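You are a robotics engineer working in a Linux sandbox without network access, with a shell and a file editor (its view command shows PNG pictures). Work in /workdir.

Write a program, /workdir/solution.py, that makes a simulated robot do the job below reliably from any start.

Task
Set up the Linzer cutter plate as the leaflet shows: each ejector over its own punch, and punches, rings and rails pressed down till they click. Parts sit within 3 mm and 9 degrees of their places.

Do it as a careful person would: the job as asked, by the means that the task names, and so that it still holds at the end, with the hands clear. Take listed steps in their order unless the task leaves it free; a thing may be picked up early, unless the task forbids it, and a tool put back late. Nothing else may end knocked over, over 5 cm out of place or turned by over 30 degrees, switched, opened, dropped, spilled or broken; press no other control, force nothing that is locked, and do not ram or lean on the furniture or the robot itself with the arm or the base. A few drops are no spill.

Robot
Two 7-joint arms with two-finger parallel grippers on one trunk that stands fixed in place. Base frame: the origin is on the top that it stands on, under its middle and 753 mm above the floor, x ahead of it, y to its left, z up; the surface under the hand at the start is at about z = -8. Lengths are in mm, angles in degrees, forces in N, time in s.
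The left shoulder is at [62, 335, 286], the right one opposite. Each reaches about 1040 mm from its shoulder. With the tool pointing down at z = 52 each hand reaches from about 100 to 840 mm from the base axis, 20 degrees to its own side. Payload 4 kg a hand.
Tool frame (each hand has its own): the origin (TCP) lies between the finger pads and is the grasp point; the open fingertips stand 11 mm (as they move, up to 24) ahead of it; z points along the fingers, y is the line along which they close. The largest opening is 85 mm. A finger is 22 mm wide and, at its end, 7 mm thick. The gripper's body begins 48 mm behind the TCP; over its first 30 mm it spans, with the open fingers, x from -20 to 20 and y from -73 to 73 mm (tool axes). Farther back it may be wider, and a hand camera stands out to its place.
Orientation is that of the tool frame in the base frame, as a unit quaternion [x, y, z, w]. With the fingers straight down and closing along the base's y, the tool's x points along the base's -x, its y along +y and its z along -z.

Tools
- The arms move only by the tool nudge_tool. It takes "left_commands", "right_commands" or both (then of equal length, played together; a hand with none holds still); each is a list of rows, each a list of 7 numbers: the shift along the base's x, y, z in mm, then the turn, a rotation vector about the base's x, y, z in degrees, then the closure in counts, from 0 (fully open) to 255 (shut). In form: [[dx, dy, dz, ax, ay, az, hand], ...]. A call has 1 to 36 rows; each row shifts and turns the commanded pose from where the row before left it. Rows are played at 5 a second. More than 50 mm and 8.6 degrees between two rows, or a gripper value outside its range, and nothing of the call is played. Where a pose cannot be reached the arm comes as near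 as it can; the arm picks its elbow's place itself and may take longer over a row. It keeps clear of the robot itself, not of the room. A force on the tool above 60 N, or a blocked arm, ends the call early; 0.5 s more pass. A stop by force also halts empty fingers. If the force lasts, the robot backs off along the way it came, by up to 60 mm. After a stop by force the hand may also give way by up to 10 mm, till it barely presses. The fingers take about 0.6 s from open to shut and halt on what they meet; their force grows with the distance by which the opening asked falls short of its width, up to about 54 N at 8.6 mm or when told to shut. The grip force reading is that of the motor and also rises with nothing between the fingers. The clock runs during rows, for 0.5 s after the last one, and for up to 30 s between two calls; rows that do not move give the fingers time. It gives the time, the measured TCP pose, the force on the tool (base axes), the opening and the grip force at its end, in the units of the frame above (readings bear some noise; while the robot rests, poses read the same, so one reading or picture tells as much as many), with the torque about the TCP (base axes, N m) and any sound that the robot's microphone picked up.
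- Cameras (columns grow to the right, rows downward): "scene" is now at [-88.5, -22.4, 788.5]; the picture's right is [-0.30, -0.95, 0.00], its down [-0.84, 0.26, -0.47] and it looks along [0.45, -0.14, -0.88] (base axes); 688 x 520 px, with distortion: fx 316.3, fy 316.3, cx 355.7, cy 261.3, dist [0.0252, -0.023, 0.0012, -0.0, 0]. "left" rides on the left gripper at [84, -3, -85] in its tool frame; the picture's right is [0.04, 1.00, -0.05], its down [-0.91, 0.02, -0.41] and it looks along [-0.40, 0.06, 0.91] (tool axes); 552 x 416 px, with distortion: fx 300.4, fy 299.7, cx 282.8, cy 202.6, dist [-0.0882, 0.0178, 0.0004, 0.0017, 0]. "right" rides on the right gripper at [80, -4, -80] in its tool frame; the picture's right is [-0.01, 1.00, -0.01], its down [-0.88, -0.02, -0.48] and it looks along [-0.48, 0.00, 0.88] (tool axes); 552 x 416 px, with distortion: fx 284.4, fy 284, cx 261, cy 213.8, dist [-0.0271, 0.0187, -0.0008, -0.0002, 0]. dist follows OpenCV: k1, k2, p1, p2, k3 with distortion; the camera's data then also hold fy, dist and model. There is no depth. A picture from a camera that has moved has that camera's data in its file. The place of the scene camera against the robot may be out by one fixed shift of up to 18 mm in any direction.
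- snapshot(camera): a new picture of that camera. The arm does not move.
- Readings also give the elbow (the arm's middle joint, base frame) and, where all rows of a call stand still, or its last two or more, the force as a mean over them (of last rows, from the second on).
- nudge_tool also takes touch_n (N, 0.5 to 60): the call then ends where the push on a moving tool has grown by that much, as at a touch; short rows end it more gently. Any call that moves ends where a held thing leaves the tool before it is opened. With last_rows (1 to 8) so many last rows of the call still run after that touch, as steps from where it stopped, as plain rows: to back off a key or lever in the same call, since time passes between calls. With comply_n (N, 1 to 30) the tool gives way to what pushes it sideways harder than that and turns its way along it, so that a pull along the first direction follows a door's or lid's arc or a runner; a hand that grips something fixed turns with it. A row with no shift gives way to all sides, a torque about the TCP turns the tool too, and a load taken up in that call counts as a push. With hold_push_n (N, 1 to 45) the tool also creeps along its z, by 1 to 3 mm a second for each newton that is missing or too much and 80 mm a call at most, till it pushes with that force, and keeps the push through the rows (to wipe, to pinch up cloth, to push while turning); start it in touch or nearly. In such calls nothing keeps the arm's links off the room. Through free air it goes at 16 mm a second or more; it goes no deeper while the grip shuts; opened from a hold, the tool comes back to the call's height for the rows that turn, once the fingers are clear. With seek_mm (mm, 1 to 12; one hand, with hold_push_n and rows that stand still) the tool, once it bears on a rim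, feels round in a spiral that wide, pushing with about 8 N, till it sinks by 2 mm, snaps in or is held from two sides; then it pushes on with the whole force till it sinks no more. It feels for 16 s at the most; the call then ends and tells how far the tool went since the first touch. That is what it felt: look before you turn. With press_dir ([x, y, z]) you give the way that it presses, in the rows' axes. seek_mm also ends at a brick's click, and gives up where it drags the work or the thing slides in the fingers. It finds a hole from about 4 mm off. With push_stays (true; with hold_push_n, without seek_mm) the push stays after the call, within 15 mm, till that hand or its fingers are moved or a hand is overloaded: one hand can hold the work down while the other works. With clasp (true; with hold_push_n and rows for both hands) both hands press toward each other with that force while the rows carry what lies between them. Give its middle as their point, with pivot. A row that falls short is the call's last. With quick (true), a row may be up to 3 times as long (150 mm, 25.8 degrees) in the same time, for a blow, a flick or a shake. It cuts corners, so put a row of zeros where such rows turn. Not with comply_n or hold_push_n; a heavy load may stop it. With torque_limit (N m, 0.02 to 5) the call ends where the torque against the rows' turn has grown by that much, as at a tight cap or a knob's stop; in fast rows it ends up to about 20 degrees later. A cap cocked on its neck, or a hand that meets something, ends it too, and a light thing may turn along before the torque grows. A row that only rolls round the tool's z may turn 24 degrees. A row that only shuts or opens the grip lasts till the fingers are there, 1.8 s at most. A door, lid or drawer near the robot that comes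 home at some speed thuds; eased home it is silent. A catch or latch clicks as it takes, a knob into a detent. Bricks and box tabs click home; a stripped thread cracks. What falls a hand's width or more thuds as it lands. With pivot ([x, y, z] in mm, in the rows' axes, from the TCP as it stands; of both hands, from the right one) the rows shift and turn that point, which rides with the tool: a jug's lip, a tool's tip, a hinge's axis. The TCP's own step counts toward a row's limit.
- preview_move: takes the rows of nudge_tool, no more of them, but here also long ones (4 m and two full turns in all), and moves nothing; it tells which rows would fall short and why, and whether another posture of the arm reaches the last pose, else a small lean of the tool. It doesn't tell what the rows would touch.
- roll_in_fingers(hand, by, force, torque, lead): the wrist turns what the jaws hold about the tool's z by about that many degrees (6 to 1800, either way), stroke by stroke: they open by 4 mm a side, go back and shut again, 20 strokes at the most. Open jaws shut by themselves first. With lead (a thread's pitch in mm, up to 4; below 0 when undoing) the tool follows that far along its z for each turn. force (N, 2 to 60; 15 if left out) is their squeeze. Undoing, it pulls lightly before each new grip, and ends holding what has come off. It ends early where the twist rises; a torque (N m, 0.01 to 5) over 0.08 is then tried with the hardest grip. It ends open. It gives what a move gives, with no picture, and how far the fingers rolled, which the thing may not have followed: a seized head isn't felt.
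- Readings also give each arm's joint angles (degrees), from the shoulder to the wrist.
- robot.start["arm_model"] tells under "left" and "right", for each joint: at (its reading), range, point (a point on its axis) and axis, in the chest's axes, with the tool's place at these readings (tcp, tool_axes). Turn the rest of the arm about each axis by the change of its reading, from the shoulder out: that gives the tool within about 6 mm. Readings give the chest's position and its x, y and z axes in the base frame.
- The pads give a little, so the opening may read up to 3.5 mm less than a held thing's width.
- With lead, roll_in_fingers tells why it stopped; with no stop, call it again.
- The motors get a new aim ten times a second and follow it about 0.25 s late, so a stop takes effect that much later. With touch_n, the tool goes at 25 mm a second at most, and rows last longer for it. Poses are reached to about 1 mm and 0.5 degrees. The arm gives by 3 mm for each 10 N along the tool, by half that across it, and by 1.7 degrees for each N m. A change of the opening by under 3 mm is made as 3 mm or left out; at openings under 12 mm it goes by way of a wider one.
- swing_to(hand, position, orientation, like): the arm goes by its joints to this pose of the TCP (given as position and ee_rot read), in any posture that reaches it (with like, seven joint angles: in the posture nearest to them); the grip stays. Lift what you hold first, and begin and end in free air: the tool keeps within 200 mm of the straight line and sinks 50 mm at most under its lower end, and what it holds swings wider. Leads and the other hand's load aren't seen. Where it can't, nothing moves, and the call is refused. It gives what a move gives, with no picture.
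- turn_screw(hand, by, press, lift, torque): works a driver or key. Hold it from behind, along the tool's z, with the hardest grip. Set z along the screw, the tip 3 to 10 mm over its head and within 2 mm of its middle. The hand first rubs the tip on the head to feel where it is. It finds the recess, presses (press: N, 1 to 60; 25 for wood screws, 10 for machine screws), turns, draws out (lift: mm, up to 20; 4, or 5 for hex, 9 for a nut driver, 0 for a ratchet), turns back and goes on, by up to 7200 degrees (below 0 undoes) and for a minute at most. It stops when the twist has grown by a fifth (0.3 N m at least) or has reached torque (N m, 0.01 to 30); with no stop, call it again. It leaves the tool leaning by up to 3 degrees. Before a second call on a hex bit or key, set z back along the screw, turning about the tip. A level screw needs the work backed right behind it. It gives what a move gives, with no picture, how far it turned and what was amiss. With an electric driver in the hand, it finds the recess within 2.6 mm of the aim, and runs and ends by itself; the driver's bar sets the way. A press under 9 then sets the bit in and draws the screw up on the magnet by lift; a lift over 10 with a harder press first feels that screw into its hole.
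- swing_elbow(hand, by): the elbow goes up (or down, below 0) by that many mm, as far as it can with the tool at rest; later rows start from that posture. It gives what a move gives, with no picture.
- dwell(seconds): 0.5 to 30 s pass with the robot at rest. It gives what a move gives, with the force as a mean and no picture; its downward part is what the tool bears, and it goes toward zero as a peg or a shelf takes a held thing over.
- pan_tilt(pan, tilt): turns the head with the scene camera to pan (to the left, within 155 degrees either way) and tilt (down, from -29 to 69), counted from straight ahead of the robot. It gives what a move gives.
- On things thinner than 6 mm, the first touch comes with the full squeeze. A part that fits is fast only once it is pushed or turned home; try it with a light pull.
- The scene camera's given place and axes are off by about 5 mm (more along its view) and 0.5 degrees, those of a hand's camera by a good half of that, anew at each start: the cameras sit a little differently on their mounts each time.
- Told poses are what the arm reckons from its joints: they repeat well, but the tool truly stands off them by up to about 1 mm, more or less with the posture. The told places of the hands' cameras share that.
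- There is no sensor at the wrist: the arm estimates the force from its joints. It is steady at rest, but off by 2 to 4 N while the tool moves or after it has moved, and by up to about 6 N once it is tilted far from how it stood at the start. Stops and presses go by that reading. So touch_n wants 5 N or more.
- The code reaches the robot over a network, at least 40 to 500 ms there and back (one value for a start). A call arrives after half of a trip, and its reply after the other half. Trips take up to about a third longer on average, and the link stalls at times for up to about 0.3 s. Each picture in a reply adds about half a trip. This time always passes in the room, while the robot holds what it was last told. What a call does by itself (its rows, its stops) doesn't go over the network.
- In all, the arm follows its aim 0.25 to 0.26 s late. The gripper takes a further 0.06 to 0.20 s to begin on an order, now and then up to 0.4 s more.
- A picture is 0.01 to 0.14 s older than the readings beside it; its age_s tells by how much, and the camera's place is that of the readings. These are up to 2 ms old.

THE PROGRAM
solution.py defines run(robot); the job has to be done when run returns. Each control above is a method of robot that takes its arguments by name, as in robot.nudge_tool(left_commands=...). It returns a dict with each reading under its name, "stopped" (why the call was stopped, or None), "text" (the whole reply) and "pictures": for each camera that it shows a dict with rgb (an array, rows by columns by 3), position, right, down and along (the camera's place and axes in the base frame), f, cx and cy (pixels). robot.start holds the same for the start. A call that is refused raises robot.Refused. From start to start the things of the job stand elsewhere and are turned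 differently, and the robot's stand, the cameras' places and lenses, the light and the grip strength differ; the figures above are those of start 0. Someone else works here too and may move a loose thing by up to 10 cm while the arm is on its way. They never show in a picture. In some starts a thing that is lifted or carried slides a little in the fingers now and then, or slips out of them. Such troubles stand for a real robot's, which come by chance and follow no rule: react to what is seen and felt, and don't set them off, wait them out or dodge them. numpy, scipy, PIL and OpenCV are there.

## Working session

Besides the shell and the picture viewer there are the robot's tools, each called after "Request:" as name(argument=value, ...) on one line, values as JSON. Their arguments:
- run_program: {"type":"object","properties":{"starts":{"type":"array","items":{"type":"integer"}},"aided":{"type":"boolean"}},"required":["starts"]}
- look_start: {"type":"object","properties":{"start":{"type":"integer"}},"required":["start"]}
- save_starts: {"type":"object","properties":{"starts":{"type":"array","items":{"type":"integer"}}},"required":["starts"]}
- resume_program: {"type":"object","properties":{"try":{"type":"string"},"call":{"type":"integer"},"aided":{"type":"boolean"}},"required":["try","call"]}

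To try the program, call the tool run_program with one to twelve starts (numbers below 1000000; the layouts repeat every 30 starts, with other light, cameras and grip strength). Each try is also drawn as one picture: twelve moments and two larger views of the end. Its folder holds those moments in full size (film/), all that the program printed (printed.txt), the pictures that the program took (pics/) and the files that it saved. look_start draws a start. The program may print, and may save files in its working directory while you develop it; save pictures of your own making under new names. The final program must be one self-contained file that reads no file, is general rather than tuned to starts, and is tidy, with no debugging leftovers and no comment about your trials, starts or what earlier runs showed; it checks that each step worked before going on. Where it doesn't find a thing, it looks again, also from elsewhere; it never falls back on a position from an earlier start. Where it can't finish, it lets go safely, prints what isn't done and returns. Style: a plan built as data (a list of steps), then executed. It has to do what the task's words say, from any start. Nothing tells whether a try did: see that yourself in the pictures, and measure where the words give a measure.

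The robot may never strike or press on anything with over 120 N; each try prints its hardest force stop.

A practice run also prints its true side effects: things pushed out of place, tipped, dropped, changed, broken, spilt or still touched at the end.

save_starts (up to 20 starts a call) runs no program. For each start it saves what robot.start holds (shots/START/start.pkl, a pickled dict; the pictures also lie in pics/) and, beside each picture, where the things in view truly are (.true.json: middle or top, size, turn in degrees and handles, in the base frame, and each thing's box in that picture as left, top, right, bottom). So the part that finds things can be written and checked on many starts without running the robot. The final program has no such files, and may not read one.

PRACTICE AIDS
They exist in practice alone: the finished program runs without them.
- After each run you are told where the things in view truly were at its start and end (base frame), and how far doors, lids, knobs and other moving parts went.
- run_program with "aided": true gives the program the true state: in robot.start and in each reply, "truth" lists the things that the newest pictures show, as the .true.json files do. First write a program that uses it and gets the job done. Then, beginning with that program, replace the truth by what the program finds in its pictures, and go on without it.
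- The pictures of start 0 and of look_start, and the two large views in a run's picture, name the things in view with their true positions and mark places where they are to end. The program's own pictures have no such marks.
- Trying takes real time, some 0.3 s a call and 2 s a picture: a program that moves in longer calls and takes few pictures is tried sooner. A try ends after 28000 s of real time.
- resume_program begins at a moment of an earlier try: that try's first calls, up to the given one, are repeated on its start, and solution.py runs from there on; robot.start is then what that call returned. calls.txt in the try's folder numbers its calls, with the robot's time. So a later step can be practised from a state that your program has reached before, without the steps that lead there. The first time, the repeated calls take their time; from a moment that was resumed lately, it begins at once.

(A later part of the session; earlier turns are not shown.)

Request:
run_program(starts=[1101,1118,1137,1163,1172,1205,1242,1275,1309,1346])

```text
start 1101: the program ran to its end; ended at 1479 s after 941 calls; force stops 0; side effects: none; picture: runs/034_start1101/film.png
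truly, at the start (base frame, mm): star ejector middle [327.0, 320.0, 10.0], turned -63.0 degrees; heart ejector middle [420.0, 261.0, 10.0], turned 89.0 degrees; diamond ejector middle [321.0, 177.0, 10.0], turned -123.0 degrees; star punch middle [189.0, 361.0, 1.0], turned -2.0 degrees; fluted ring middle [234.0, -332.0, 17.0], turned 153.0 degrees; heart punch middle [232.0, 307.0, 14.0], turned -82.0 degrees; fluted ring middle [215.0, -396.0, 17.0], turned -106.0 degrees; diamond punch middle [435.0, -25.0, 1.0], turned 77.0 degrees; fluted ring middle [380.0, -341.0, 17.0], turned -15.0 degrees; roller rail middle [322.0, -404.0, 11.0], turned -71.0 degrees; roller rail middle [339.0, -539.0, 6.0], turned 1.0 degrees; cutter plate leaflet middle [564.0, -110.0, 130.0], turned -88.0 degrees; ring board middle [328.0, -391.0, -3.0], turned -88.0 degrees; green towel middle [281.0, -702.0, 17.0], its own corners [[316.0, -660.0, -5.0], [178.0, -747.0, 19.0], [299.0, -643.0, -7.0], [427.0, -674.0, -4.0]], 16% lying open; cutter plate middle [321.0, -116.0, 5.0], turned -88.0 degrees
truly, at the end (base frame, mm): star ejector middle [320.0, -44.0, 17.0], turned -88.0 degrees; heart ejector middle [322.0, -116.0, 17.0], turned -89.0 degrees; diamond ejector middle [323.0, -188.0, 17.0], turned -89.0 degrees; star punch middle [319.0, -44.0, 19.0], turned 55.0 degrees; fluted ring middle [320.0, -45.0, 19.0], turned 151.0 degrees; heart punch middle [321.0, -116.0, 19.0], turned -89.0 degrees; fluted ring middle [321.0, -116.0, 19.0], turned -179.0 degrees; diamond punch middle [323.0, -188.0, 19.0], turned -89.0 degrees; fluted ring middle [323.0, -188.0, 19.0], turned 151.0 degrees; roller rail middle [377.0, -115.0, 19.0], turned -89.0 degrees; roller rail middle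 [265.0, -117.0, 19.0], turned -89.0 degrees; green towel middle [281.0, -702.0, 17.0], its own corners [[316.0, -660.0, -5.0], [178.0, -747.0, 19.0], [299.0, -643.0, -7.0], [427.0, -674.0, -4.0]], 16% lying open; punch board middle [291.0, 200.0, -3.0], turned -88.0 degrees; ring board middle [328.0, -391.0, -3.0], turned -88.0 degrees
Trying again: the star punch slipped out.
Trying again: the ring has moved.
Trying again: the ring does not click there.
Trying again: the ring does not click there.
Trying again: neither hand can get at the rail.
Trying again: neither hand can get at the rail.
Trying again: neither hand can get at the rail.
Trying again: neither hand can get at the rail.
Trying again: neither hand can get at the rail.
Trying again: neither hand can get at the rail.
The cutter plate is set up.

start 1118: the program ran to its end; ended at 1130 s after 769 calls; force stops 0; side effects: none; picture: runs/034_start1118/film.png
truly, at the start (base frame, mm): star ejector middle [250.0, 150.0, 7.0], turned 59.0 degrees; heart ejector middle [270.0, 1.0, 20.0], turned -75.0 degrees; diamond ejector middle [328.0, -35.0, 20.0], turned 44.0 degrees; star punch middle [184.0, 46.0, 14.0], turned 73.0 degrees; fluted ring middle [252.0, -525.0, 27.0], turned -132.0 degrees; heart punch middle [235.0, -253.0, 11.0], turned -88.0 degrees; fluted ring middle [203.0, -503.0, 27.0], turned -74.0 degrees; diamond punch middle [405.0, -98.0, 23.0], turned -71.0 degrees; roller rail middle [350.0, -581.0, 27.0], turned 102.0 degrees; roller rail middle [454.0, -647.0, 21.0], turned 65.0 degrees; punch board middle [340.0, -10.0, 6.0], turned -91.0 degrees; ring board middle [321.0, -575.0, 6.0], turned -86.0 degrees; cutter plate middle [333.0, -285.0,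 13.0], turned -91.0 degrees; cutter plate leaflet middle [590.0, -307.0, 122.0], turned -88.0 degrees
truly, at the end (base frame, mm): star ejector middle [335.0, -213.0, 26.0], turned -19.0 degrees; heart ejector middle [334.0, -285.0, 26.0], turned -91.0 degrees; diamond ejector middle [332.0, -357.0, 26.0], turned 89.0 degrees; star punch middle [335.0, -212.0, 28.0], turned -19.0 degrees; fluted ring middle [335.0, -213.0, 28.0], turned -91.0 degrees; heart punch middle [333.0, -285.0, 28.0], turned -91.0 degrees; fluted ring middle [333.0, -285.0, 28.0], turned -122.0 degrees; diamond punch middle [332.0, -358.0, 28.0], turned -92.0 degrees; fluted ring middle [332.0, -358.0, 28.0], turned -121.0 degrees; roller rail middle [277.0, -284.0, 28.0], turned -91.0 degrees; roller rail middle [390.0, -286.0, 28.0], turned -91.0 degrees; ring board middle [321.0, -575.0, 6.0], turned -86.0 degrees; green towel middle [265.0, -868.0, 26.0], its own corners [[302.0, -827.0, 3.0], [160.0, -908.0, 27.0], [286.0, -810.0, 1.0], [412.0, -848.0, 5.0]], 16% lying open; punch board middle [340.0, -10.0, 6.0], turned -91.0 degrees
Trying again: the ring does not click there.
Trying again: the ring does not click there.
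Trying again: the ring has moved.
The cutter plate is set up.

start 1137: the program ran to its end; ended at 911 s after 641 calls; force stops 0; side effects: none; picture: runs/034_start1137/film.png
truly, at the start (base frame, mm): star ejector middle [467.0, 62.0, 20.0], turned -51.0 degrees; heart ejector middle [351.0, 70.0, 20.0], turned 127.0 degrees; diamond ejector middle [297.0, -96.0, 20.0], turned 42.0 degrees; star punch middle [226.0, -141.0, 14.0], turned -4.0 degrees; fluted ring middle [284.0, -527.0, 26.0], turned -49.0 degrees; heart punch middle [218.0, 67.0, 24.0], turned 99.0 degrees; diamond punch middle [275.0, -38.0, 23.0], turned 105.0 degrees; fluted ring middle [264.0, -677.0, 26.0], turned -177.0 degrees; roller rail middle [381.0, -542.0, 26.0], turned -77.0 degrees; roller rail middle [475.0, -624.0, 21.0], turned 126.0 degrees; cutter plate leaflet middle [604.0, -285.0, 138.0], turned -91.0 degrees; ring board middle [353.0, -554.0, 6.0], turned -91.0 degrees; punch board middle [339.0, 0.0, 6.0], turned -95.0 degrees; cutter plate middle [360.0, -279.0, 13.0], turned -91.0 degrees
truly, at the end (base frame, mm): star ejector middle [361.0, -207.0, 26.0], turned -92.0 degrees; heart ejector middle [359.0, -280.0, 26.0], turned -91.0 degrees; diamond ejector middle [357.0, -352.0, 26.0], turned -91.0 degrees; star punch middle [360.0, -206.0, 28.0], turned -20.0 degrees; fluted ring middle [360.0, -207.0, 28.0], turned -31.0 degrees; heart punch middle [358.0, -279.0, 28.0], turned -92.0 degrees; fluted ring middle [358.0, -279.0, 28.0], turned -121.0 degrees; diamond punch middle [356.0, -352.0, 28.0], turned -92.0 degrees; fluted ring middle [356.0, -352.0, 28.0], turned 59.0 degrees; roller rail middle [302.0, -278.0, 28.0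], turned -91.0 degrees; roller rail middle [415.0, -281.0, 28.0], turned 89.0 degrees; green towel middle [291.0, -862.0, 26.0], its own corners [[328.0, -821.0, 3.0], [186.0, -902.0, 27.0], [312.0, -804.0, 1.0], [438.0, -842.0, 5.0]], 16% lying open; ring board middle [353.0, -554.0, 6.0], turned -91.0 degrees; punch board middle [339.0, 0.0, 6.0], turned -95.0 degrees
Trying again: the ring does not click there.
Trying again: the ring does not click there.
The cutter plate is set up.

start 1163: the program ran to its end; ended at 1169 s after 589 calls; force stops 0; side effects: none; picture: runs/034_start1163/film.png
truly, at the start (base frame, mm): star ejector middle [360.0, 348.0, 10.0], turned 163.0 degrees; heart ejector middle [445.0, 312.0, 10.0], turned 155.0 degrees; diamond ejector middle [241.0, 356.0, 10.0], turned -80.0 degrees; star punch middle [270.0, 489.0, 5.0], turned 156.0 degrees; fluted ring middle [241.0, -136.0, 17.0], turned -170.0 degrees; heart punch middle [351.0, 217.0, 14.0], turned 179.0 degrees; fluted ring middle [256.0, -391.0, 5.0], turned 124.0 degrees; diamond punch middle [402.0, 444.0, 13.0], turned -102.0 degrees; fluted ring middle [185.0, -98.0, 11.0], turned 102.0 degrees; roller rail middle [304.0, -269.0, 12.0], turned -89.0 degrees; roller rail middle [459.0, -284.0, 11.0], turned -169.0 degrees; cutter plate leaflet middle [569.0, 39.0, 126.0], turned -90.0 degrees; ring board middle [326.0, -236.0, -3.0], turned -90.0 degrees; cutter plate middle [326.0, 39.0, 5.0], turned -90.0 degrees; punch board middle [316.0, 321.0, -3.0], turned -90.0 degrees; green towel middle [271.0, -545.0, 18.0], its own corners [[307.0, -504.0, -4.0], [167.0, -587.0, 19.0], [291.0, -487.0, -6.0], [417.0, -521.0, -3.0]], 16% lying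 open
truly, at the end (base frame, mm): star ejector middle [326.0, 108.0, 17.0], turned 125.0 degrees; heart ejector middle [326.0, 39.0, 17.0], turned -90.0 degrees; diamond ejector middle [326.0, -30.0, 17.0], turned -89.0 degrees; star punch middle [325.0, 109.0, 19.0], turned 54.0 degrees; fluted ring middle [326.0, 108.0, 19.0], turned 150.0 degrees; heart punch middle [325.0, 39.0, 19.0], turned -90.0 degrees; fluted ring middle [326.0, 39.0, 19.0], turned 120.0 degrees; diamond punch middle [326.0, -30.0, 19.0], turned -90.0 degrees; fluted ring middle [326.0, -30.0, 19.0], turned 30.0 degrees; roller rail middle [272.0, 39.0, 19.0], turned 90.0 degrees; roller rail middle [380.0, 39.0, 19.0], turned 90.0 degrees; green towel middle [271.0, -545.0, 18.0], its own corners [[307.0, -504.0, -4.0], [167.0, -587.0, 19.0], [291.0, -487.0, -6.0], [417.0, -521.0, -3.0]], 16% lying open; punch board middle [316.0, 321.0, -3.0], turned -90.0 degrees
Trying again: the rail has moved.
The cutter plate is set up.

start 1172: the program ran to its end; ended at 1191 s after 762 calls; force stops 0; side effects: none; picture: runs/034_start1172/film.png
truly, at the start (base frame, mm): star ejector middle [402.0, 250.0, 11.0], turned 102.0 degrees; heart ejector middle [460.0, 156.0, 11.0], turned -68.0 degrees; diamond ejector middle [248.0, 297.0, 11.0], turned -33.0 degrees; star punch middle [450.0, 435.0, 5.0], turned -42.0 degrees; fluted ring middle [238.0, -150.0, 18.0], turned 36.0 degrees; heart punch middle [344.0, 186.0, 15.0], turned -114.0 degrees; fluted ring middle [419.0, -309.0, 18.0], turned 75.0 degrees; diamond punch middle [253.0, 83.0, 1.0], turned 157.0 degrees; fluted ring middle [195.0, -88.0, 11.0], turned -52.0 degrees; roller rail middle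 [299.0, -256.0, 18.0], turned -170.0 degrees; roller rail middle [424.0, -74.0, 7.0], turned -95.0 degrees; cutter plate leaflet middle [596.0, 16.0, 114.0], turned -97.0 degrees; ring board middle [299.0, -270.0, -3.0], turned -101.0 degrees; cutter plate middle [341.0, 6.0, 5.0], turned -97.0 degrees; punch board middle [374.0, 279.0, -3.0], turned -97.0 degrees
truly, at the end (base frame, mm): star ejector middle [350.0, 79.0, 17.0], turned 48.0 degrees; heart ejector middle [342.0, 7.0, 17.0], turned -96.0 degrees; diamond ejector middle [333.0, -66.0, 17.0], turned -96.0 degrees; star punch middle [351.0, 79.0, 19.0], turned -97.0 degrees; fluted ring middle [350.0, 79.0, 19.0], turned 84.0 degrees; heart punch middle [341.0, 7.0, 19.0], turned -96.0 degrees; fluted ring middle [342.0, 7.0, 19.0], turned 53.0 degrees; diamond punch middle [333.0, -66.0, 19.0], turned -97.0 degrees; fluted ring middle [333.0, -66.0, 19.0], turned -97.0 degrees; roller rail middle [285.0, 13.0, 19.0], turned -97.0 degrees; roller rail middle [398.0, 0.0, 19.0], turned 83.0 degrees; green towel middle [217.0, -567.0, 17.0], its own corners [[257.0, -530.0, -5.0], [108.0, -597.0, 18.0], [243.0, -511.0, -7.0], [365.0, -561.0, -4.0]], 16% lying open; punch board middle [375.0, 280.0, -3.0], turned -97.0 degrees
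Trying again: the star ejector slipped out.
Trying again: the heart ejector slipped out.
Trying again: the ring does not click there.
Trying again: the rail slipped out.
The cutter plate is set up.

start 1205: the program ran to its end; ended at 982 s after 666 calls; force stops 0; side effects: none; picture: runs/034_start1205/film.png
truly, at the start (base frame, mm): star ejector middle [447.0, -64.0, 0.0], turned 62.0 degrees; heart ejector middle [194.0, 447.0, 0.0], turned 161.0 degrees; diamond ejector middle [392.0, 318.0, 12.0], turned 171.0 degrees; star punch middle [449.0, 295.0, 19.0], turned -172.0 degrees; fluted ring middle [317.0, -148.0, 19.0], turned 109.0 degrees; heart punch middle [469.0, 464.0, 0.0], turned -23.0 degrees; fluted ring middle [220.0, -283.0, 19.0], turned -1.0 degrees; diamond punch middle [392.0, 468.0, 7.0], turned 50.0 degrees; fluted ring middle [175.0, -189.0, 7.0], turned -177.0 degrees; roller rail middle [350.0, -216.0, 19.0], turned -104.0 degrees; roller rail middle [495.0, -221.0, 11.0], turned 5.0 degrees; cutter plate leaflet middle [596.0, 50.0, 121.0], turned -93.0 degrees; cutter plate middle [343.0, 51.0, 7.0], turned -91.0 degrees; ring board middle [342.0, -225.0, -2.0], turned -90.0 degrees; punch board middle [343.0, 331.0, -2.0], turned -99.0 degrees; green towel middle [281.0, -532.0, 19.0], its own corners [[317.0, -491.0, -4.0], [176.0, -573.0, 20.0], [301.0, -474.0, -6.0], [427.0, -510.0, -2.0]], 16% lying open
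truly, at the end (base frame, mm): star ejector middle [345.0, 126.0, 19.0], turned 54.0 degrees; heart ejector middle [344.0, 52.0, 19.0], turned -91.0 degrees; diamond ejector middle [341.0, -23.0, 19.0], turned 90.0 degrees; star punch middle [343.0, 125.0, 21.0], turned 125.0 degrees; fluted ring middle [344.0, 125.0, 21.0], turned 59.0 degrees; heart punch middle [343.0, 51.0, 21.0], turned -92.0 degrees; fluted ring middle [343.0, 51.0, 21.0], turned 29.0 degrees; diamond punch middle [342.0, -23.0, 21.0], turned -91.0 degrees; fluted ring middle [342.0, -23.0, 21.0], turned 149.0 degrees; roller rail middle [285.0, 52.0, 21.0], turned -91.0 degrees; roller rail middle [401.0, 50.0, 21.0], turned -91.0 degrees; green towel middle [281.0, -532.0, 19.0], its own corners [[317.0, -491.0, -4.0], [176.0, -573.0, 20.0], [301.0, -474.0, -6.0], [427.0, -510.0, -2.0]], 16% lying open; punch board middle [343.0, 331.0, -2.0], turned -99.0 degrees
Trying again: the ring does not click there.
The cutter plate is set up.

start 1242: the program ran to its end; ended at 1054 s after 590 calls; force stops 0; side effects: none; picture: runs/034_start1242/film.png
truly, at the start (base frame, mm): star ejector middle [366.0, 258.0, 10.0], turned 14.0 degrees; heart ejector middle [194.0, 329.0, 10.0], turned -14.0 degrees; diamond ejector middle [218.0, 238.0, 10.0], turned -50.0 degrees; star punch middle [239.0, -68.0, 6.0], turned 98.0 degrees; fluted ring middle [289.0, -247.0, 17.0], turned -72.0 degrees; heart punch middle [167.0, 169.0, 3.0], turned -77.0 degrees; fluted ring middle [225.0, -166.0, 12.0], turned -20.0 degrees; diamond punch middle [373.0, 413.0, 2.0], turned -49.0 degrees; fluted ring middle [189.0, -242.0, 6.0], turned -78.0 degrees; roller rail middle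 [370.0, -290.0, 17.0], turned 80.0 degrees; roller rail middle [452.0, -310.0, 17.0], turned 97.0 degrees; cutter plate leaflet middle [594.0, 19.0, 122.0], turned -84.0 degrees; ring board middle [359.0, -312.0, -3.0], turned -88.0 degrees; cutter plate middle [392.0, -26.0, 6.0], turned -87.0 degrees; punch board middle [322.0, 251.0, -3.0], turned -90.0 degrees
truly, at the end (base frame, mm): star ejector middle [390.0, 46.0, 18.0], turned -15.0 degrees; heart ejector middle [393.0, -26.0, 18.0], turned -89.0 degrees; diamond ejector middle [396.0, -99.0, 18.0], turned -87.0 degrees; star punch middle [390.0, 47.0, 20.0], turned 56.0 degrees; fluted ring middle [391.0, 46.0, 20.0], turned -117.0 degrees; heart punch middle [393.0, -27.0, 20.0], turned -87.0 degrees; fluted ring middle [394.0, -27.0, 20.0], turned -88.0 degrees; diamond punch middle [397.0, -100.0, 20.0], turned -87.0 degrees; fluted ring middle [397.0, -100.0, 20.0], turned -87.0 degrees; roller rail middle [451.0, -25.0, 20.0], turned 92.0 degrees; roller rail middle [336.0, -29.0, 20.0], turned 92.0 degrees; green towel middle [336.0, -613.0, 18.0], its own corners [[368.0, -569.0, -5.0], [235.0, -665.0, 19.0], [350.0, -553.0, -7.0], [479.0, -576.0, -3.0]], 16% lying open; punch board middle [322.0, 250.0, -3.0], turned -90.0 degrees
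Trying again: the heart ejector slipped out.
The cutter plate is set up.

start 1275: the program ran to its end; ended at 993 s after 643 calls; force stops 0; side effects: none; picture: runs/034_start1275/film.png
truly, at the start (base frame, mm): star ejector middle [264.0, 213.0, 18.0], turned 28.0 degrees; heart ejector middle [411.0, 380.0, 18.0], turned 11.0 degrees; diamond ejector middle [336.0, 302.0, 18.0], turned -141.0 degrees; star punch middle [392.0, 296.0, 26.0], turned 143.0 degrees; fluted ring middle [319.0, -242.0, 26.0], turned 94.0 degrees; heart punch middle [352.0, 154.0, 23.0], turned -3.0 degrees; fluted ring middle [199.0, -231.0, 20.0], turned -105.0 degrees; diamond punch middle [193.0, 217.0, 21.0], turned -20.0 degrees; fluted ring middle [513.0, -343.0, 21.0], turned -24.0 degrees; roller rail middle [360.0, -340.0, 26.0], turned 53.0 degrees; roller rail middle [250.0, -380.0, 20.0], turned 58.0 degrees; cutter plate leaflet middle [591.0, 8.0, 135.0], turned -81.0 degrees; ring board middle [362.0, -340.0, 4.0], turned -87.0 degrees; green towel middle [357.0, -616.0, 24.0], its own corners [[387.0, -571.0, 2.0], [258.0, -671.0, 26.0], [369.0, -556.0, 0.0], [499.0, -576.0, 3.0]], 16% lying open; cutter plate middle [342.0, -30.0, 13.0], turned -83.0 degrees; punch board middle [288.0, 267.0, 4.0], turned -85.0 degrees
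truly, at the end (base frame, mm): star ejector middle [333.0, 48.0, 26.0], turned -82.0 degrees; heart ejector middle [342.0, -28.0, 26.0], turned -83.0 degrees; diamond ejector middle [352.0, -104.0, 26.0], turned -84.0 degrees; star punch middle [332.0, 48.0, 28.0], turned 61.0 degrees; fluted ring middle [333.0, 48.0, 28.0], turned 37.0 degrees; heart punch middle [342.0, -28.0, 28.0], turned -83.0 degrees; fluted ring middle [342.0, -28.0, 28.0], turned -53.0 degrees; diamond punch middle [351.0, -104.0, 28.0], turned -83.0 degrees; fluted ring middle [351.0, -104.0, 28.0], turned -113.0 degrees; roller rail middle [283.0, -35.0, 28.0], turned 97.0 degrees; roller rail middle [402.0, -21.0, 28.0], turned -83.0 degrees; green towel middle [357.0, -616.0, 24.0], its own corners [[387.0, -571.0, 2.0], [258.0, -671.0, 26.0], [369.0, -556.0, 0.0], [499.0, -576.0, 3.0]], 16% lying open; punch board middle [288.0, 267.0, 4.0], turned -85.0 degrees; ring board middle [362.0, -340.0, 4.0], turned -87.0 degrees
Trying again: the ring does not click there.
Trying again: the rail is not where it was.
The cutter plate is set up.

start 1309: the program ran to its end; ended at 1238 s after 670 calls; force stops 0; side effects: none; picture: runs/034_start1309/film.png
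truly, at the start (base frame, mm): star ejector middle [272.0, 384.0, 19.0], turned -161.0 degrees; heart ejector middle [369.0, 321.0, 19.0], turned -59.0 degrees; diamond ejector middle [189.0, 249.0, 19.0], turned -23.0 degrees; star punch middle [202.0, 313.0, 26.0], turned -120.0 degrees; fluted ring middle [264.0, -184.0, 26.0], turned -72.0 degrees; heart punch middle [202.0, -94.0, 11.0], turned 44.0 degrees; fluted ring middle [174.0, -383.0, 20.0], turned -152.0 degrees; diamond punch middle [195.0, 76.0, 10.0], turned -140.0 degrees; fluted ring middle [207.0, -247.0, 26.0], turned 47.0 degrees; roller rail middle [335.0, -281.0, 26.0], turned 102.0 degrees; roller rail middle [395.0, -279.0, 26.0], turned 116.0 degrees; cutter plate leaflet middle [589.0, 20.0, 138.0], turned -88.0 degrees; cutter plate middle [345.0, 27.0, 14.0], turned -87.0 degrees; green towel middle [316.0, -559.0, 26.0], its own corners [[350.0, -517.0, 4.0], [213.0, -606.0, 27.0], [333.0, -500.0, 2.0], [461.0, -529.0, 5.0]], 16% lying open; punch board middle [332.0, 312.0, 6.0], turned -95.0 degrees; ring board middle [319.0, -284.0, 6.0], turned -78.0 degrees
truly, at the end (base frame, mm): star ejector middle [341.0, 99.0, 26.0], turned -160.0 degrees; heart ejector middle [344.0, 26.0, 26.0], turned -87.0 degrees; diamond ejector middle [347.0, -47.0, 26.0], turned -87.0 degrees; star punch middle [342.0, 98.0, 28.0], turned -160.0 degrees; fluted ring middle [341.0, 99.0, 28.0], turned -148.0 degrees; heart punch middle [344.0, 26.0, 28.0], turned -88.0 degrees; fluted ring middle [344.0, 26.0, 28.0], turned 123.0 degrees; diamond punch middle [347.0, -46.0, 28.0], turned -87.0 degrees; fluted ring middle [347.0, -46.0, 28.0], turned -28.0 degrees; roller rail middle [287.0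, 24.0, 28.0], turned 92.0 degrees; roller rail middle [401.0, 28.0, 28.0], turned 92.0 degrees; green towel middle [316.0, -559.0, 26.0], its own corners [[350.0, -517.0, 4.0], [213.0, -606.0, 27.0], [333.0, -500.0, 2.0], [461.0, -529.0, 5.0]], 16% lying open; punch board middle [332.0, 312.0, 6.0], turned -95.0 degrees
Trying again: the diamond punch slipped out.
Trying again: the ring does not click there.
The cutter plate is set up.

start 1346: the program ran to its end; ended at 930 s after 640 calls; force stops 0; side effects: none; picture: runs/034_start1346/film.png
truly, at the start (base frame, mm): star ejector middle [304.0, 376.0, 13.0], turned -102.0 degrees; heart ejector middle [299.0, 478.0, 9.0], turned -23.0 degrees; diamond ejector middle [241.0, 254.0, 13.0], turned 144.0 degrees; star punch middle [247.0, 435.0, 20.0], turned 86.0 degrees; fluted ring middle [220.0, -162.0, 20.0], turned -34.0 degrees; heart punch middle [460.0, 427.0, 6.0], turned 75.0 degrees; fluted ring middle [173.0, -326.0, 20.0], turned -142.0 degrees; diamond punch middle [171.0, 361.0, 16.0], turned 140.0 degrees; fluted ring middle [285.0, -414.0, 9.0], turned -135.0 degrees; roller rail middle [343.0, -243.0, 20.0], turned 72.0 degrees; roller rail middle [455.0, -249.0, 12.0], turned 42.0 degrees; cutter plate leaflet middle [563.0, 66.0, 127.0], turned -87.0 degrees; ring board middle [303.0, -246.0, 0.0], turned -96.0 degrees; cutter plate middle [304.0, 33.0, 8.0], turned -88.0 degrees; green towel middle [270.0, -552.0, 20.0], its own corners [[304.0, -510.0, -2.0], [167.0, -598.0, 22.0], [288.0, -493.0, -4.0], [416.0, -523.0, -1.0]], 16% lying open; punch board middle [287.0, 337.0, 0.0], turned -87.0 degrees
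truly, at the end (base frame, mm): star ejector middle [305.0, 109.0, 21.0], turned -89.0 degrees; heart ejector middle [307.0, 35.0, 21.0], turned -90.0 degrees; diamond ejector middle [307.0, -40.0, 21.0], turned 90.0 degrees; star punch middle [305.0, 110.0, 23.0], turned -17.0 degrees; fluted ring middle [304.0, 109.0, 23.0], turned -59.0 degrees; heart punch middle [306.0, 35.0, 23.0], turned -89.0 degrees; fluted ring middle [306.0, 35.0, 23.0], turned 121.0 degrees; diamond punch middle [308.0, -40.0, 23.0], turned 89.0 degrees; fluted ring middle [308.0, -40.0, 23.0], turned -179.0 degrees; roller rail middle [248.0, 34.0, 23.0], turned 91.0 degrees; roller rail middle [364.0, 36.0, 23.0], turned 91.0 degrees; green towel middle [270.0, -552.0, 20.0], its own corners [[304.0, -510.0, -2.0], [167.0, -598.0, 22.0], [288.0, -493.0, -4.0], [416.0, -523.0, -1.0]], 16% lying open; punch board middle [287.0, 337.0, 0.0], turned -87.0 degrees
Trying again: the star punch has moved.
Trying again: the ring does not click there.
The cutter plate is set up.
```

```bash
cd /workdir && cp solution.py final_v3.py && ls runs/034_start1101 runs/034_start1101/film | head -40
cat > /tmp/measure.py <<'E'
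import numpy as np
# order: star/heart/diamond ejector, star punch, ring, heart punch, ring, diamond punch, ring, rail, rail
D={
1101:[(320,-44,17,-88),(322,-116,17,-89),(323,-188,17,-89),(319,-44,19,55),(320,-45,19,151),(321,-116,19,-89),(321,-116,19,-179),(323,-188,19,-89),(323,-188,19,151),(377,-115,19,-89),(265,-117,19,-89)],
1118:[(335,-213,26,-19),(334,-285,26,-91),(332,-357,26,89),(335,-212,28,-19),(335,-213,28,-91),(333,-285,28,-91),(333,-285,28,-122),(332,-358,28,-92),(332,-358,28,-121),(277,-284,28,-91),(390,-286,28,-91)],
1137:[(361,-207,26,-92),(359,-280,26,-91),(357,-352,26,-91),(360,-206,28,-20),(360,-207,28,-31),(358,-279,28,-92),(358,-279,28,-121),(356,-352,28,-92),(356,-352,28,59),(302,-278,28,-91),(415,-281,28,89)],
1163:[(326,108,17,125),(326,39,17,-90),(326,-30,17,-89),(325,109,19,54),(326,108,19,150),(325,39,19,-90),(326,39,19,120),(326,-30,19,-90),(326,-30,19,30),(272,39,19,90),(380,39,19,90)],
1172:[(350,79,17,48),(342,7,17,-96),(333,-66,17,-96),(351,79,19,-97),(350,79,19,84),(341,7,19,-96),(342,7,19,53),(333,-66,19,-97),(333,-66,19,-97),(285,13,19,-97),(398,0,19,83)],
1205:[(345,126,19,54),(344,52,19,-91),(341,-23,19,90),(343,125,21,125),(344,125,21,59),(343,51,21,-92),(343,51,21,29),(342,-23,21,-91),(342,-23,21,149),(285,52,21,-91),(401,50,21,-91)],
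1242:[(390,46,18,-15),(393,-26,18,-89),(396,-99,18,-87),(390,47,20,56),(391,46,20,-117),(393,-27,20,-87),(394,-27,20,-88),(397,-100,20,-87),(397,-100,20,-87),(451,-25,20,92),(336,-29,20,92)],
1275:[(333,48,26,-82),(342,-28,26,-83),(352,-104,26,-84),(332,48,28,61),(333,48,28,37),(342,-28,28,-83),(342,-28,28,-53),(351,-104,28,-83),(351,-104,28,-113),(283,-35,28,97),(402,-21,28,-83)],
1309:[(341,99,26,-160),(344,26,26,-87),(347,-47,26,-87),(342,98,28,-160),(341,99,28,-148),(344,26,28,-88),(344,26,28,123),(347,-46,28,-87),(347,-46,28,-28),(287,24,28,92),(401,28,28,92)],
1346:[(305,109,21,-89),(307,35,21,-90),(307,-40,21,90),(305,110,23,-17),(304,109,23,-59),(306,35,23,-89),(306,35,23,121),(308,-40,23,89),(308,-40,23,-179),(248,34,23,91),(364,36,23,91)]}
P={1101:(321,-116,5),1118:(333,-285,13),1137:(360,-279,13),1163:(326,39,5),1172:(341,6,5),1205:(343,51,7),1242:(392,-26,6),1275:(342,-30,13),1309:(345,27,14),1346:(304,33,8)}
fold=[5,1,2,5,12,1,12,2,12,2,2]; xs=[-1,0,1,-1,-1,0,0,1,1,0,0]
for k,v in D.items():
    v=np.array(v,float); z=v[:,0]+1j*v[:,1]
    s=np.sign(v[9,0]-v[10,0]); m=np.array(xs)*74.3+1j*np.r_[[0]*9,58.3*s,-58.3*s]
    a,b=np.linalg.lstsq(np.c_[m,np.ones(11)],z,rcond=None)[0]
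    yaw=np.degrees(np.angle(a)); per=360/np.array(fold)
    da=(v[:,3]-yaw+per/2)%per-per/2
    print(k,'max off %.1f mm, max turn %.1f deg'%(abs(a*m+b-z).max(),abs(da).max()),'heights over plate',sorted(set(v[:,2]-P[k][2])),'plate shift %.1f'%abs(b-P[k][0]-1j*P[k][1]))
E
python3 /tmp/measure.py; grep -il "leant" runs/034_*/*.txt
```

```text
runs/034_start1101:
calls.txt
film
film.png
pics
printed.txt
solution.py

runs/034_start1101/film:
00_0s.png
01_38s.png
02_112s.png
03_167s.png
04_240s.png
05_340s.png
06_524s.png
07_716s.png
08_935s.png
09_1093s.png
10_1275s.png
11_1479s.png
1101 max off 0.8 mm, max turn 0.7 deg heights over plate [np.float64(12.0), np.float64(14.0)] plate shift 0.3
1118 max off 0.7 mm, max turn 0.8 deg heights over plate [np.float64(13.0), np.float64(15.0)] plate shift 0.5
1137 max off 0.9 mm, max turn 0.6 deg heights over plate [np.float64(13.0), np.float64(15.0)] plate shift 1.7
1163 max off 1.1 mm, max turn 1.1 deg heights over plate [np.float64(12.0), np.float64(14.0)] plate shift 0.2
1172 max off 0.8 mm, max turn 0.8 deg heights over plate [np.float64(12.0), np.float64(14.0)] plate shift 0.9
1205 max off 1.3 mm, max turn 1.1 deg heights over plate [np.float64(12.0), np.float64(14.0)] plate shift 0.2
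1242 max off 0.9 mm, max turn 1.4 deg heights over plate [np.float64(12.0), np.float64(14.0)] plate shift 1.6
1275 max off 0.8 mm, max turn 1.0 deg heights over plate [np.float64(13.0), np.float64(15.0)] plate shift 2.0
1309 max off 0.9 mm, max turn 0.8 deg heights over plate [np.float64(12.0), np.float64(14.0)] plate shift 1.3
1346 max off 0.8 mm, max turn 2.1 deg heights over plate [np.float64(13.0), np.float64(15.0)] plate shift 2.8
```

View /workdir/runs/034_start1101/film.png

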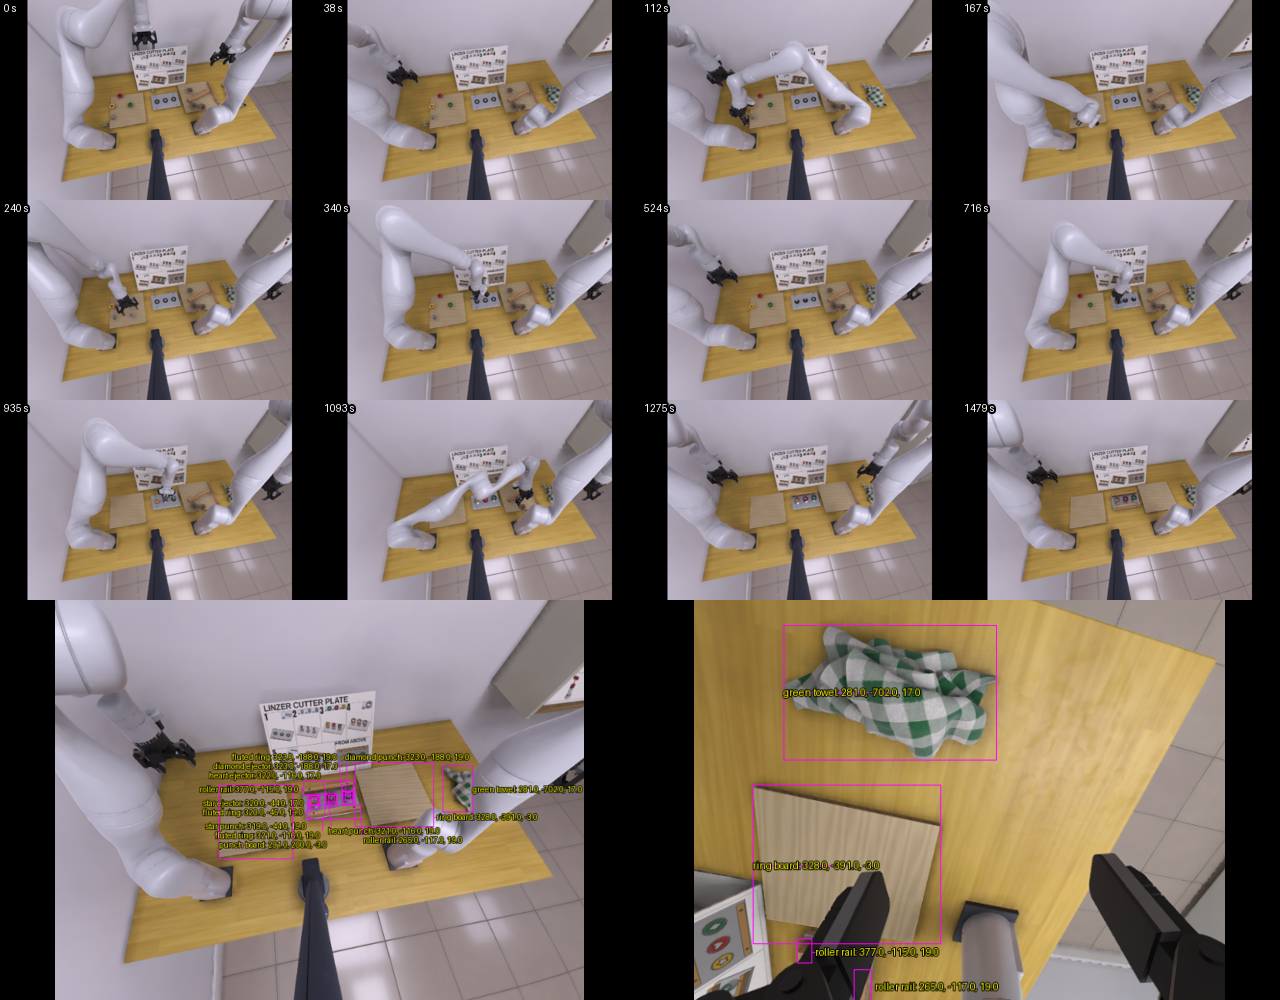

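```bash
cd /workdir && head -5 runs/034_start1101/calls.txt | cut -c1-250; grep -ic "click\|snap\|thud\|heard" runs/034_*/calls.txt; ls runs/034_start1101/pics | tail -6
python3 - <<'E'
import glob,re
from PIL import Image, ImageDraw
runs=sorted(glob.glob('runs/034_*'))
W=Image.new('RGB',(552*3,416*4))
for i,r in enumerate(runs):
    ps=sorted(glob.glob(r+'/pics/*.png'),key=lambda p:int(re.findall(r'(\d+)_',p.split('/')[-1])[0]))
    im=Image.open(ps[-1]).convert('RGB').resize((552,416)); ImageDraw.Draw(im).text((5,5),r+' '+ps[-1].split('/')[-1],fill=(255,255,0))
    W.paste(im,(552*(i%3),416*(i//3)))
W.save('/tmp/ends.png')
E
```

```text
1 0.1 s snapshot
2 1.7 s preview_move
3 7.5 s nudge_tool
4 7.6 s preview_move
5 15.4 s nudge_tool
runs/034_start1101/calls.txt:143
runs/034_start1118/calls.txt:105
runs/034_start1137/calls.txt:92
runs/034_start1163/calls.txt:89
runs/034_start1172/calls.txt:113
runs/034_start1205/calls.txt:97
runs/034_start1242/calls.txt:93
runs/034_start1275/calls.txt:92
runs/034_start1309/calls.txt:101
runs/034_start1346/calls.txt:93
955_right.json
955_right.png
968_left.json
968_left.png
980_left.json
980_left.png
```

View /tmp/ends.png

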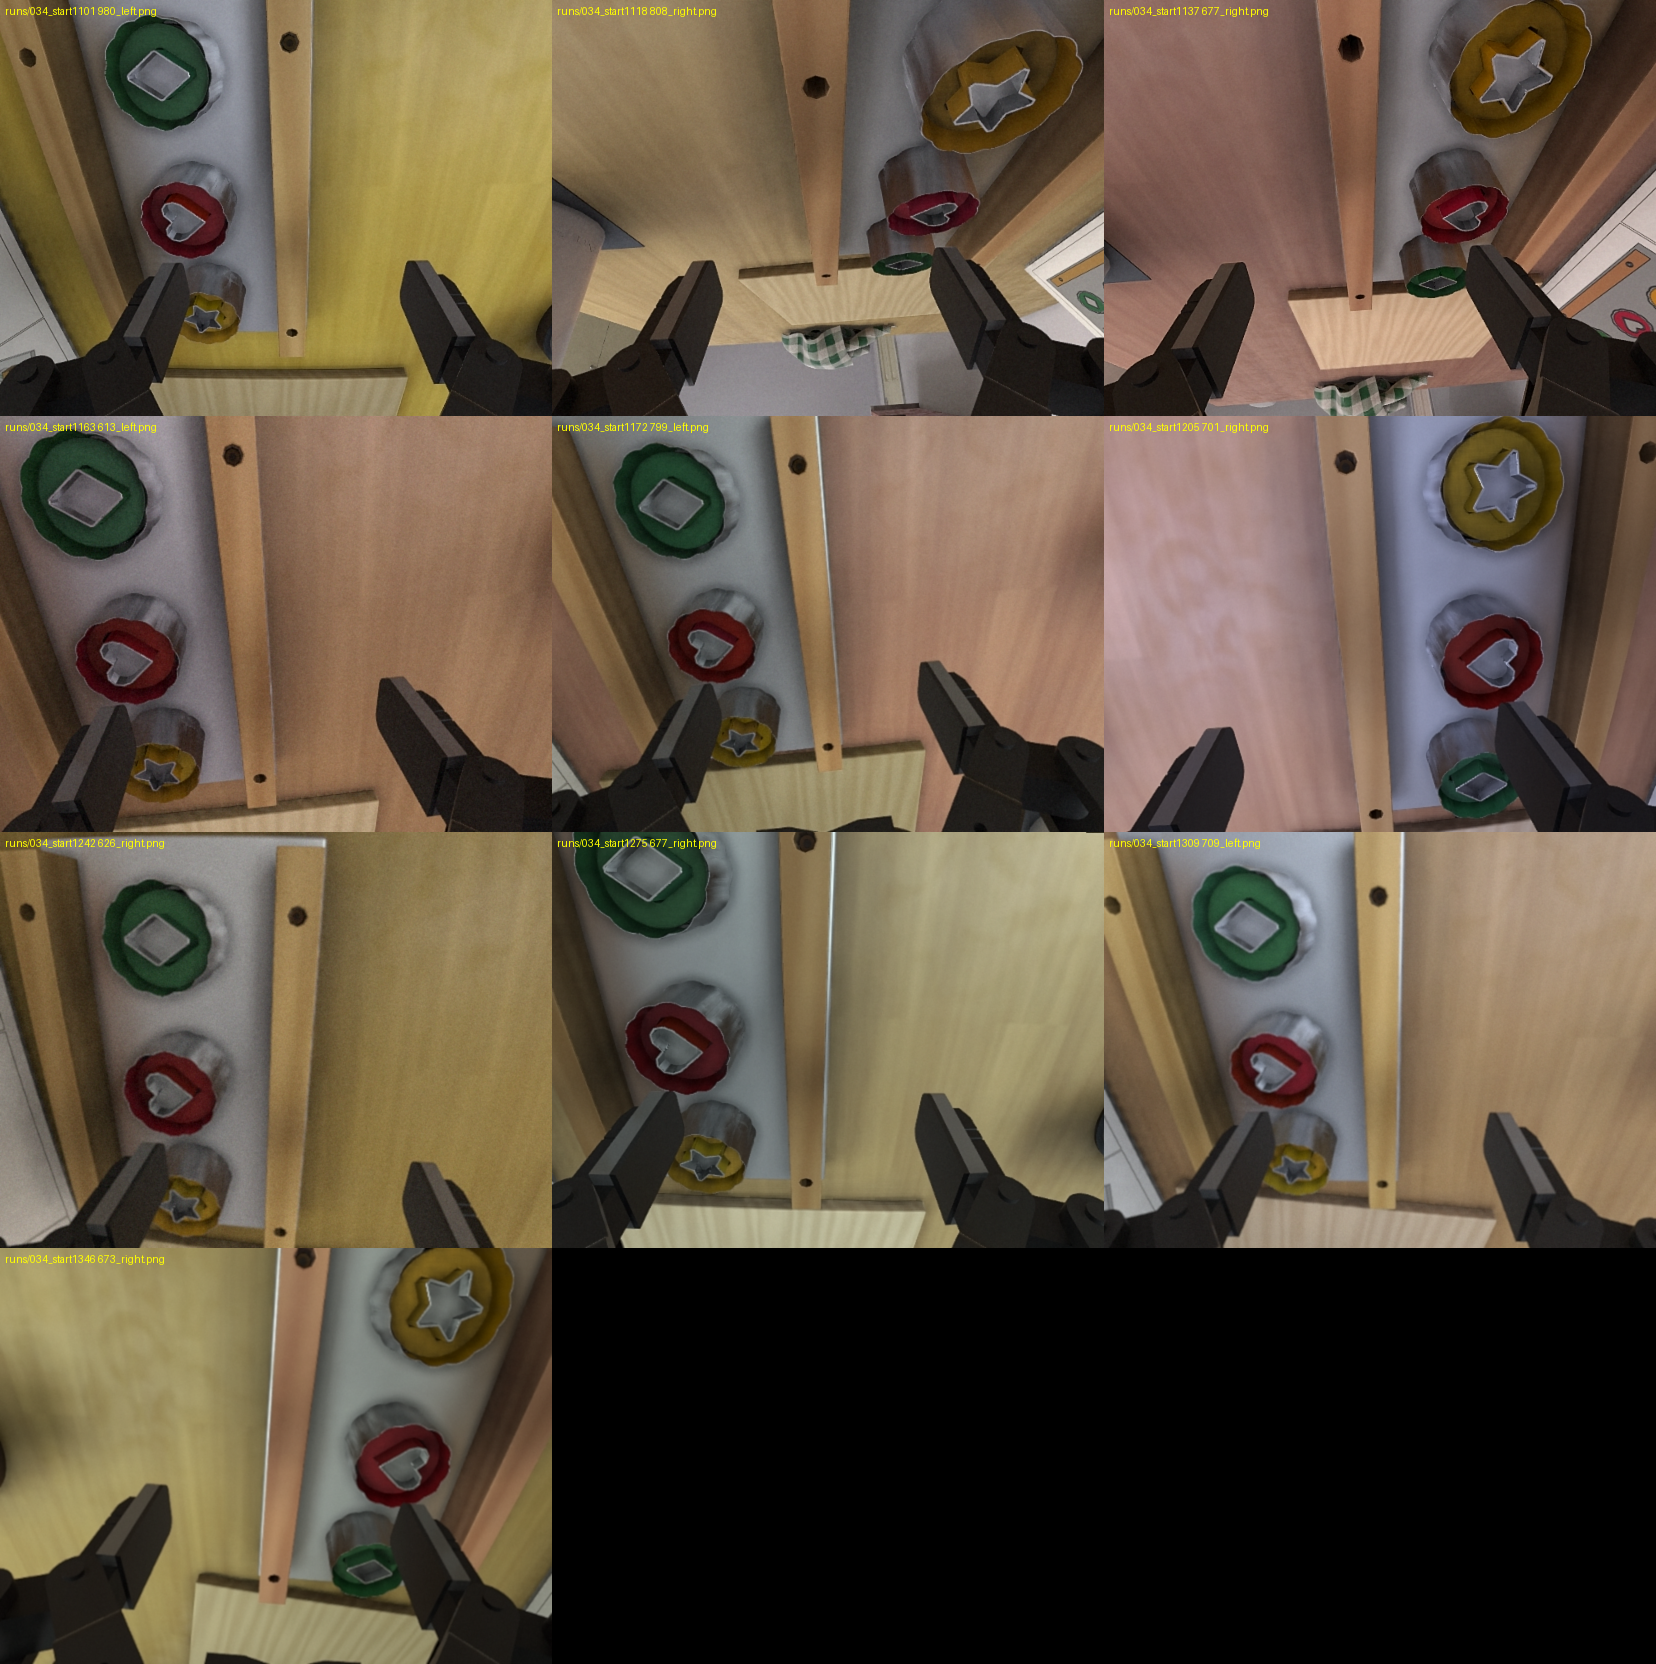

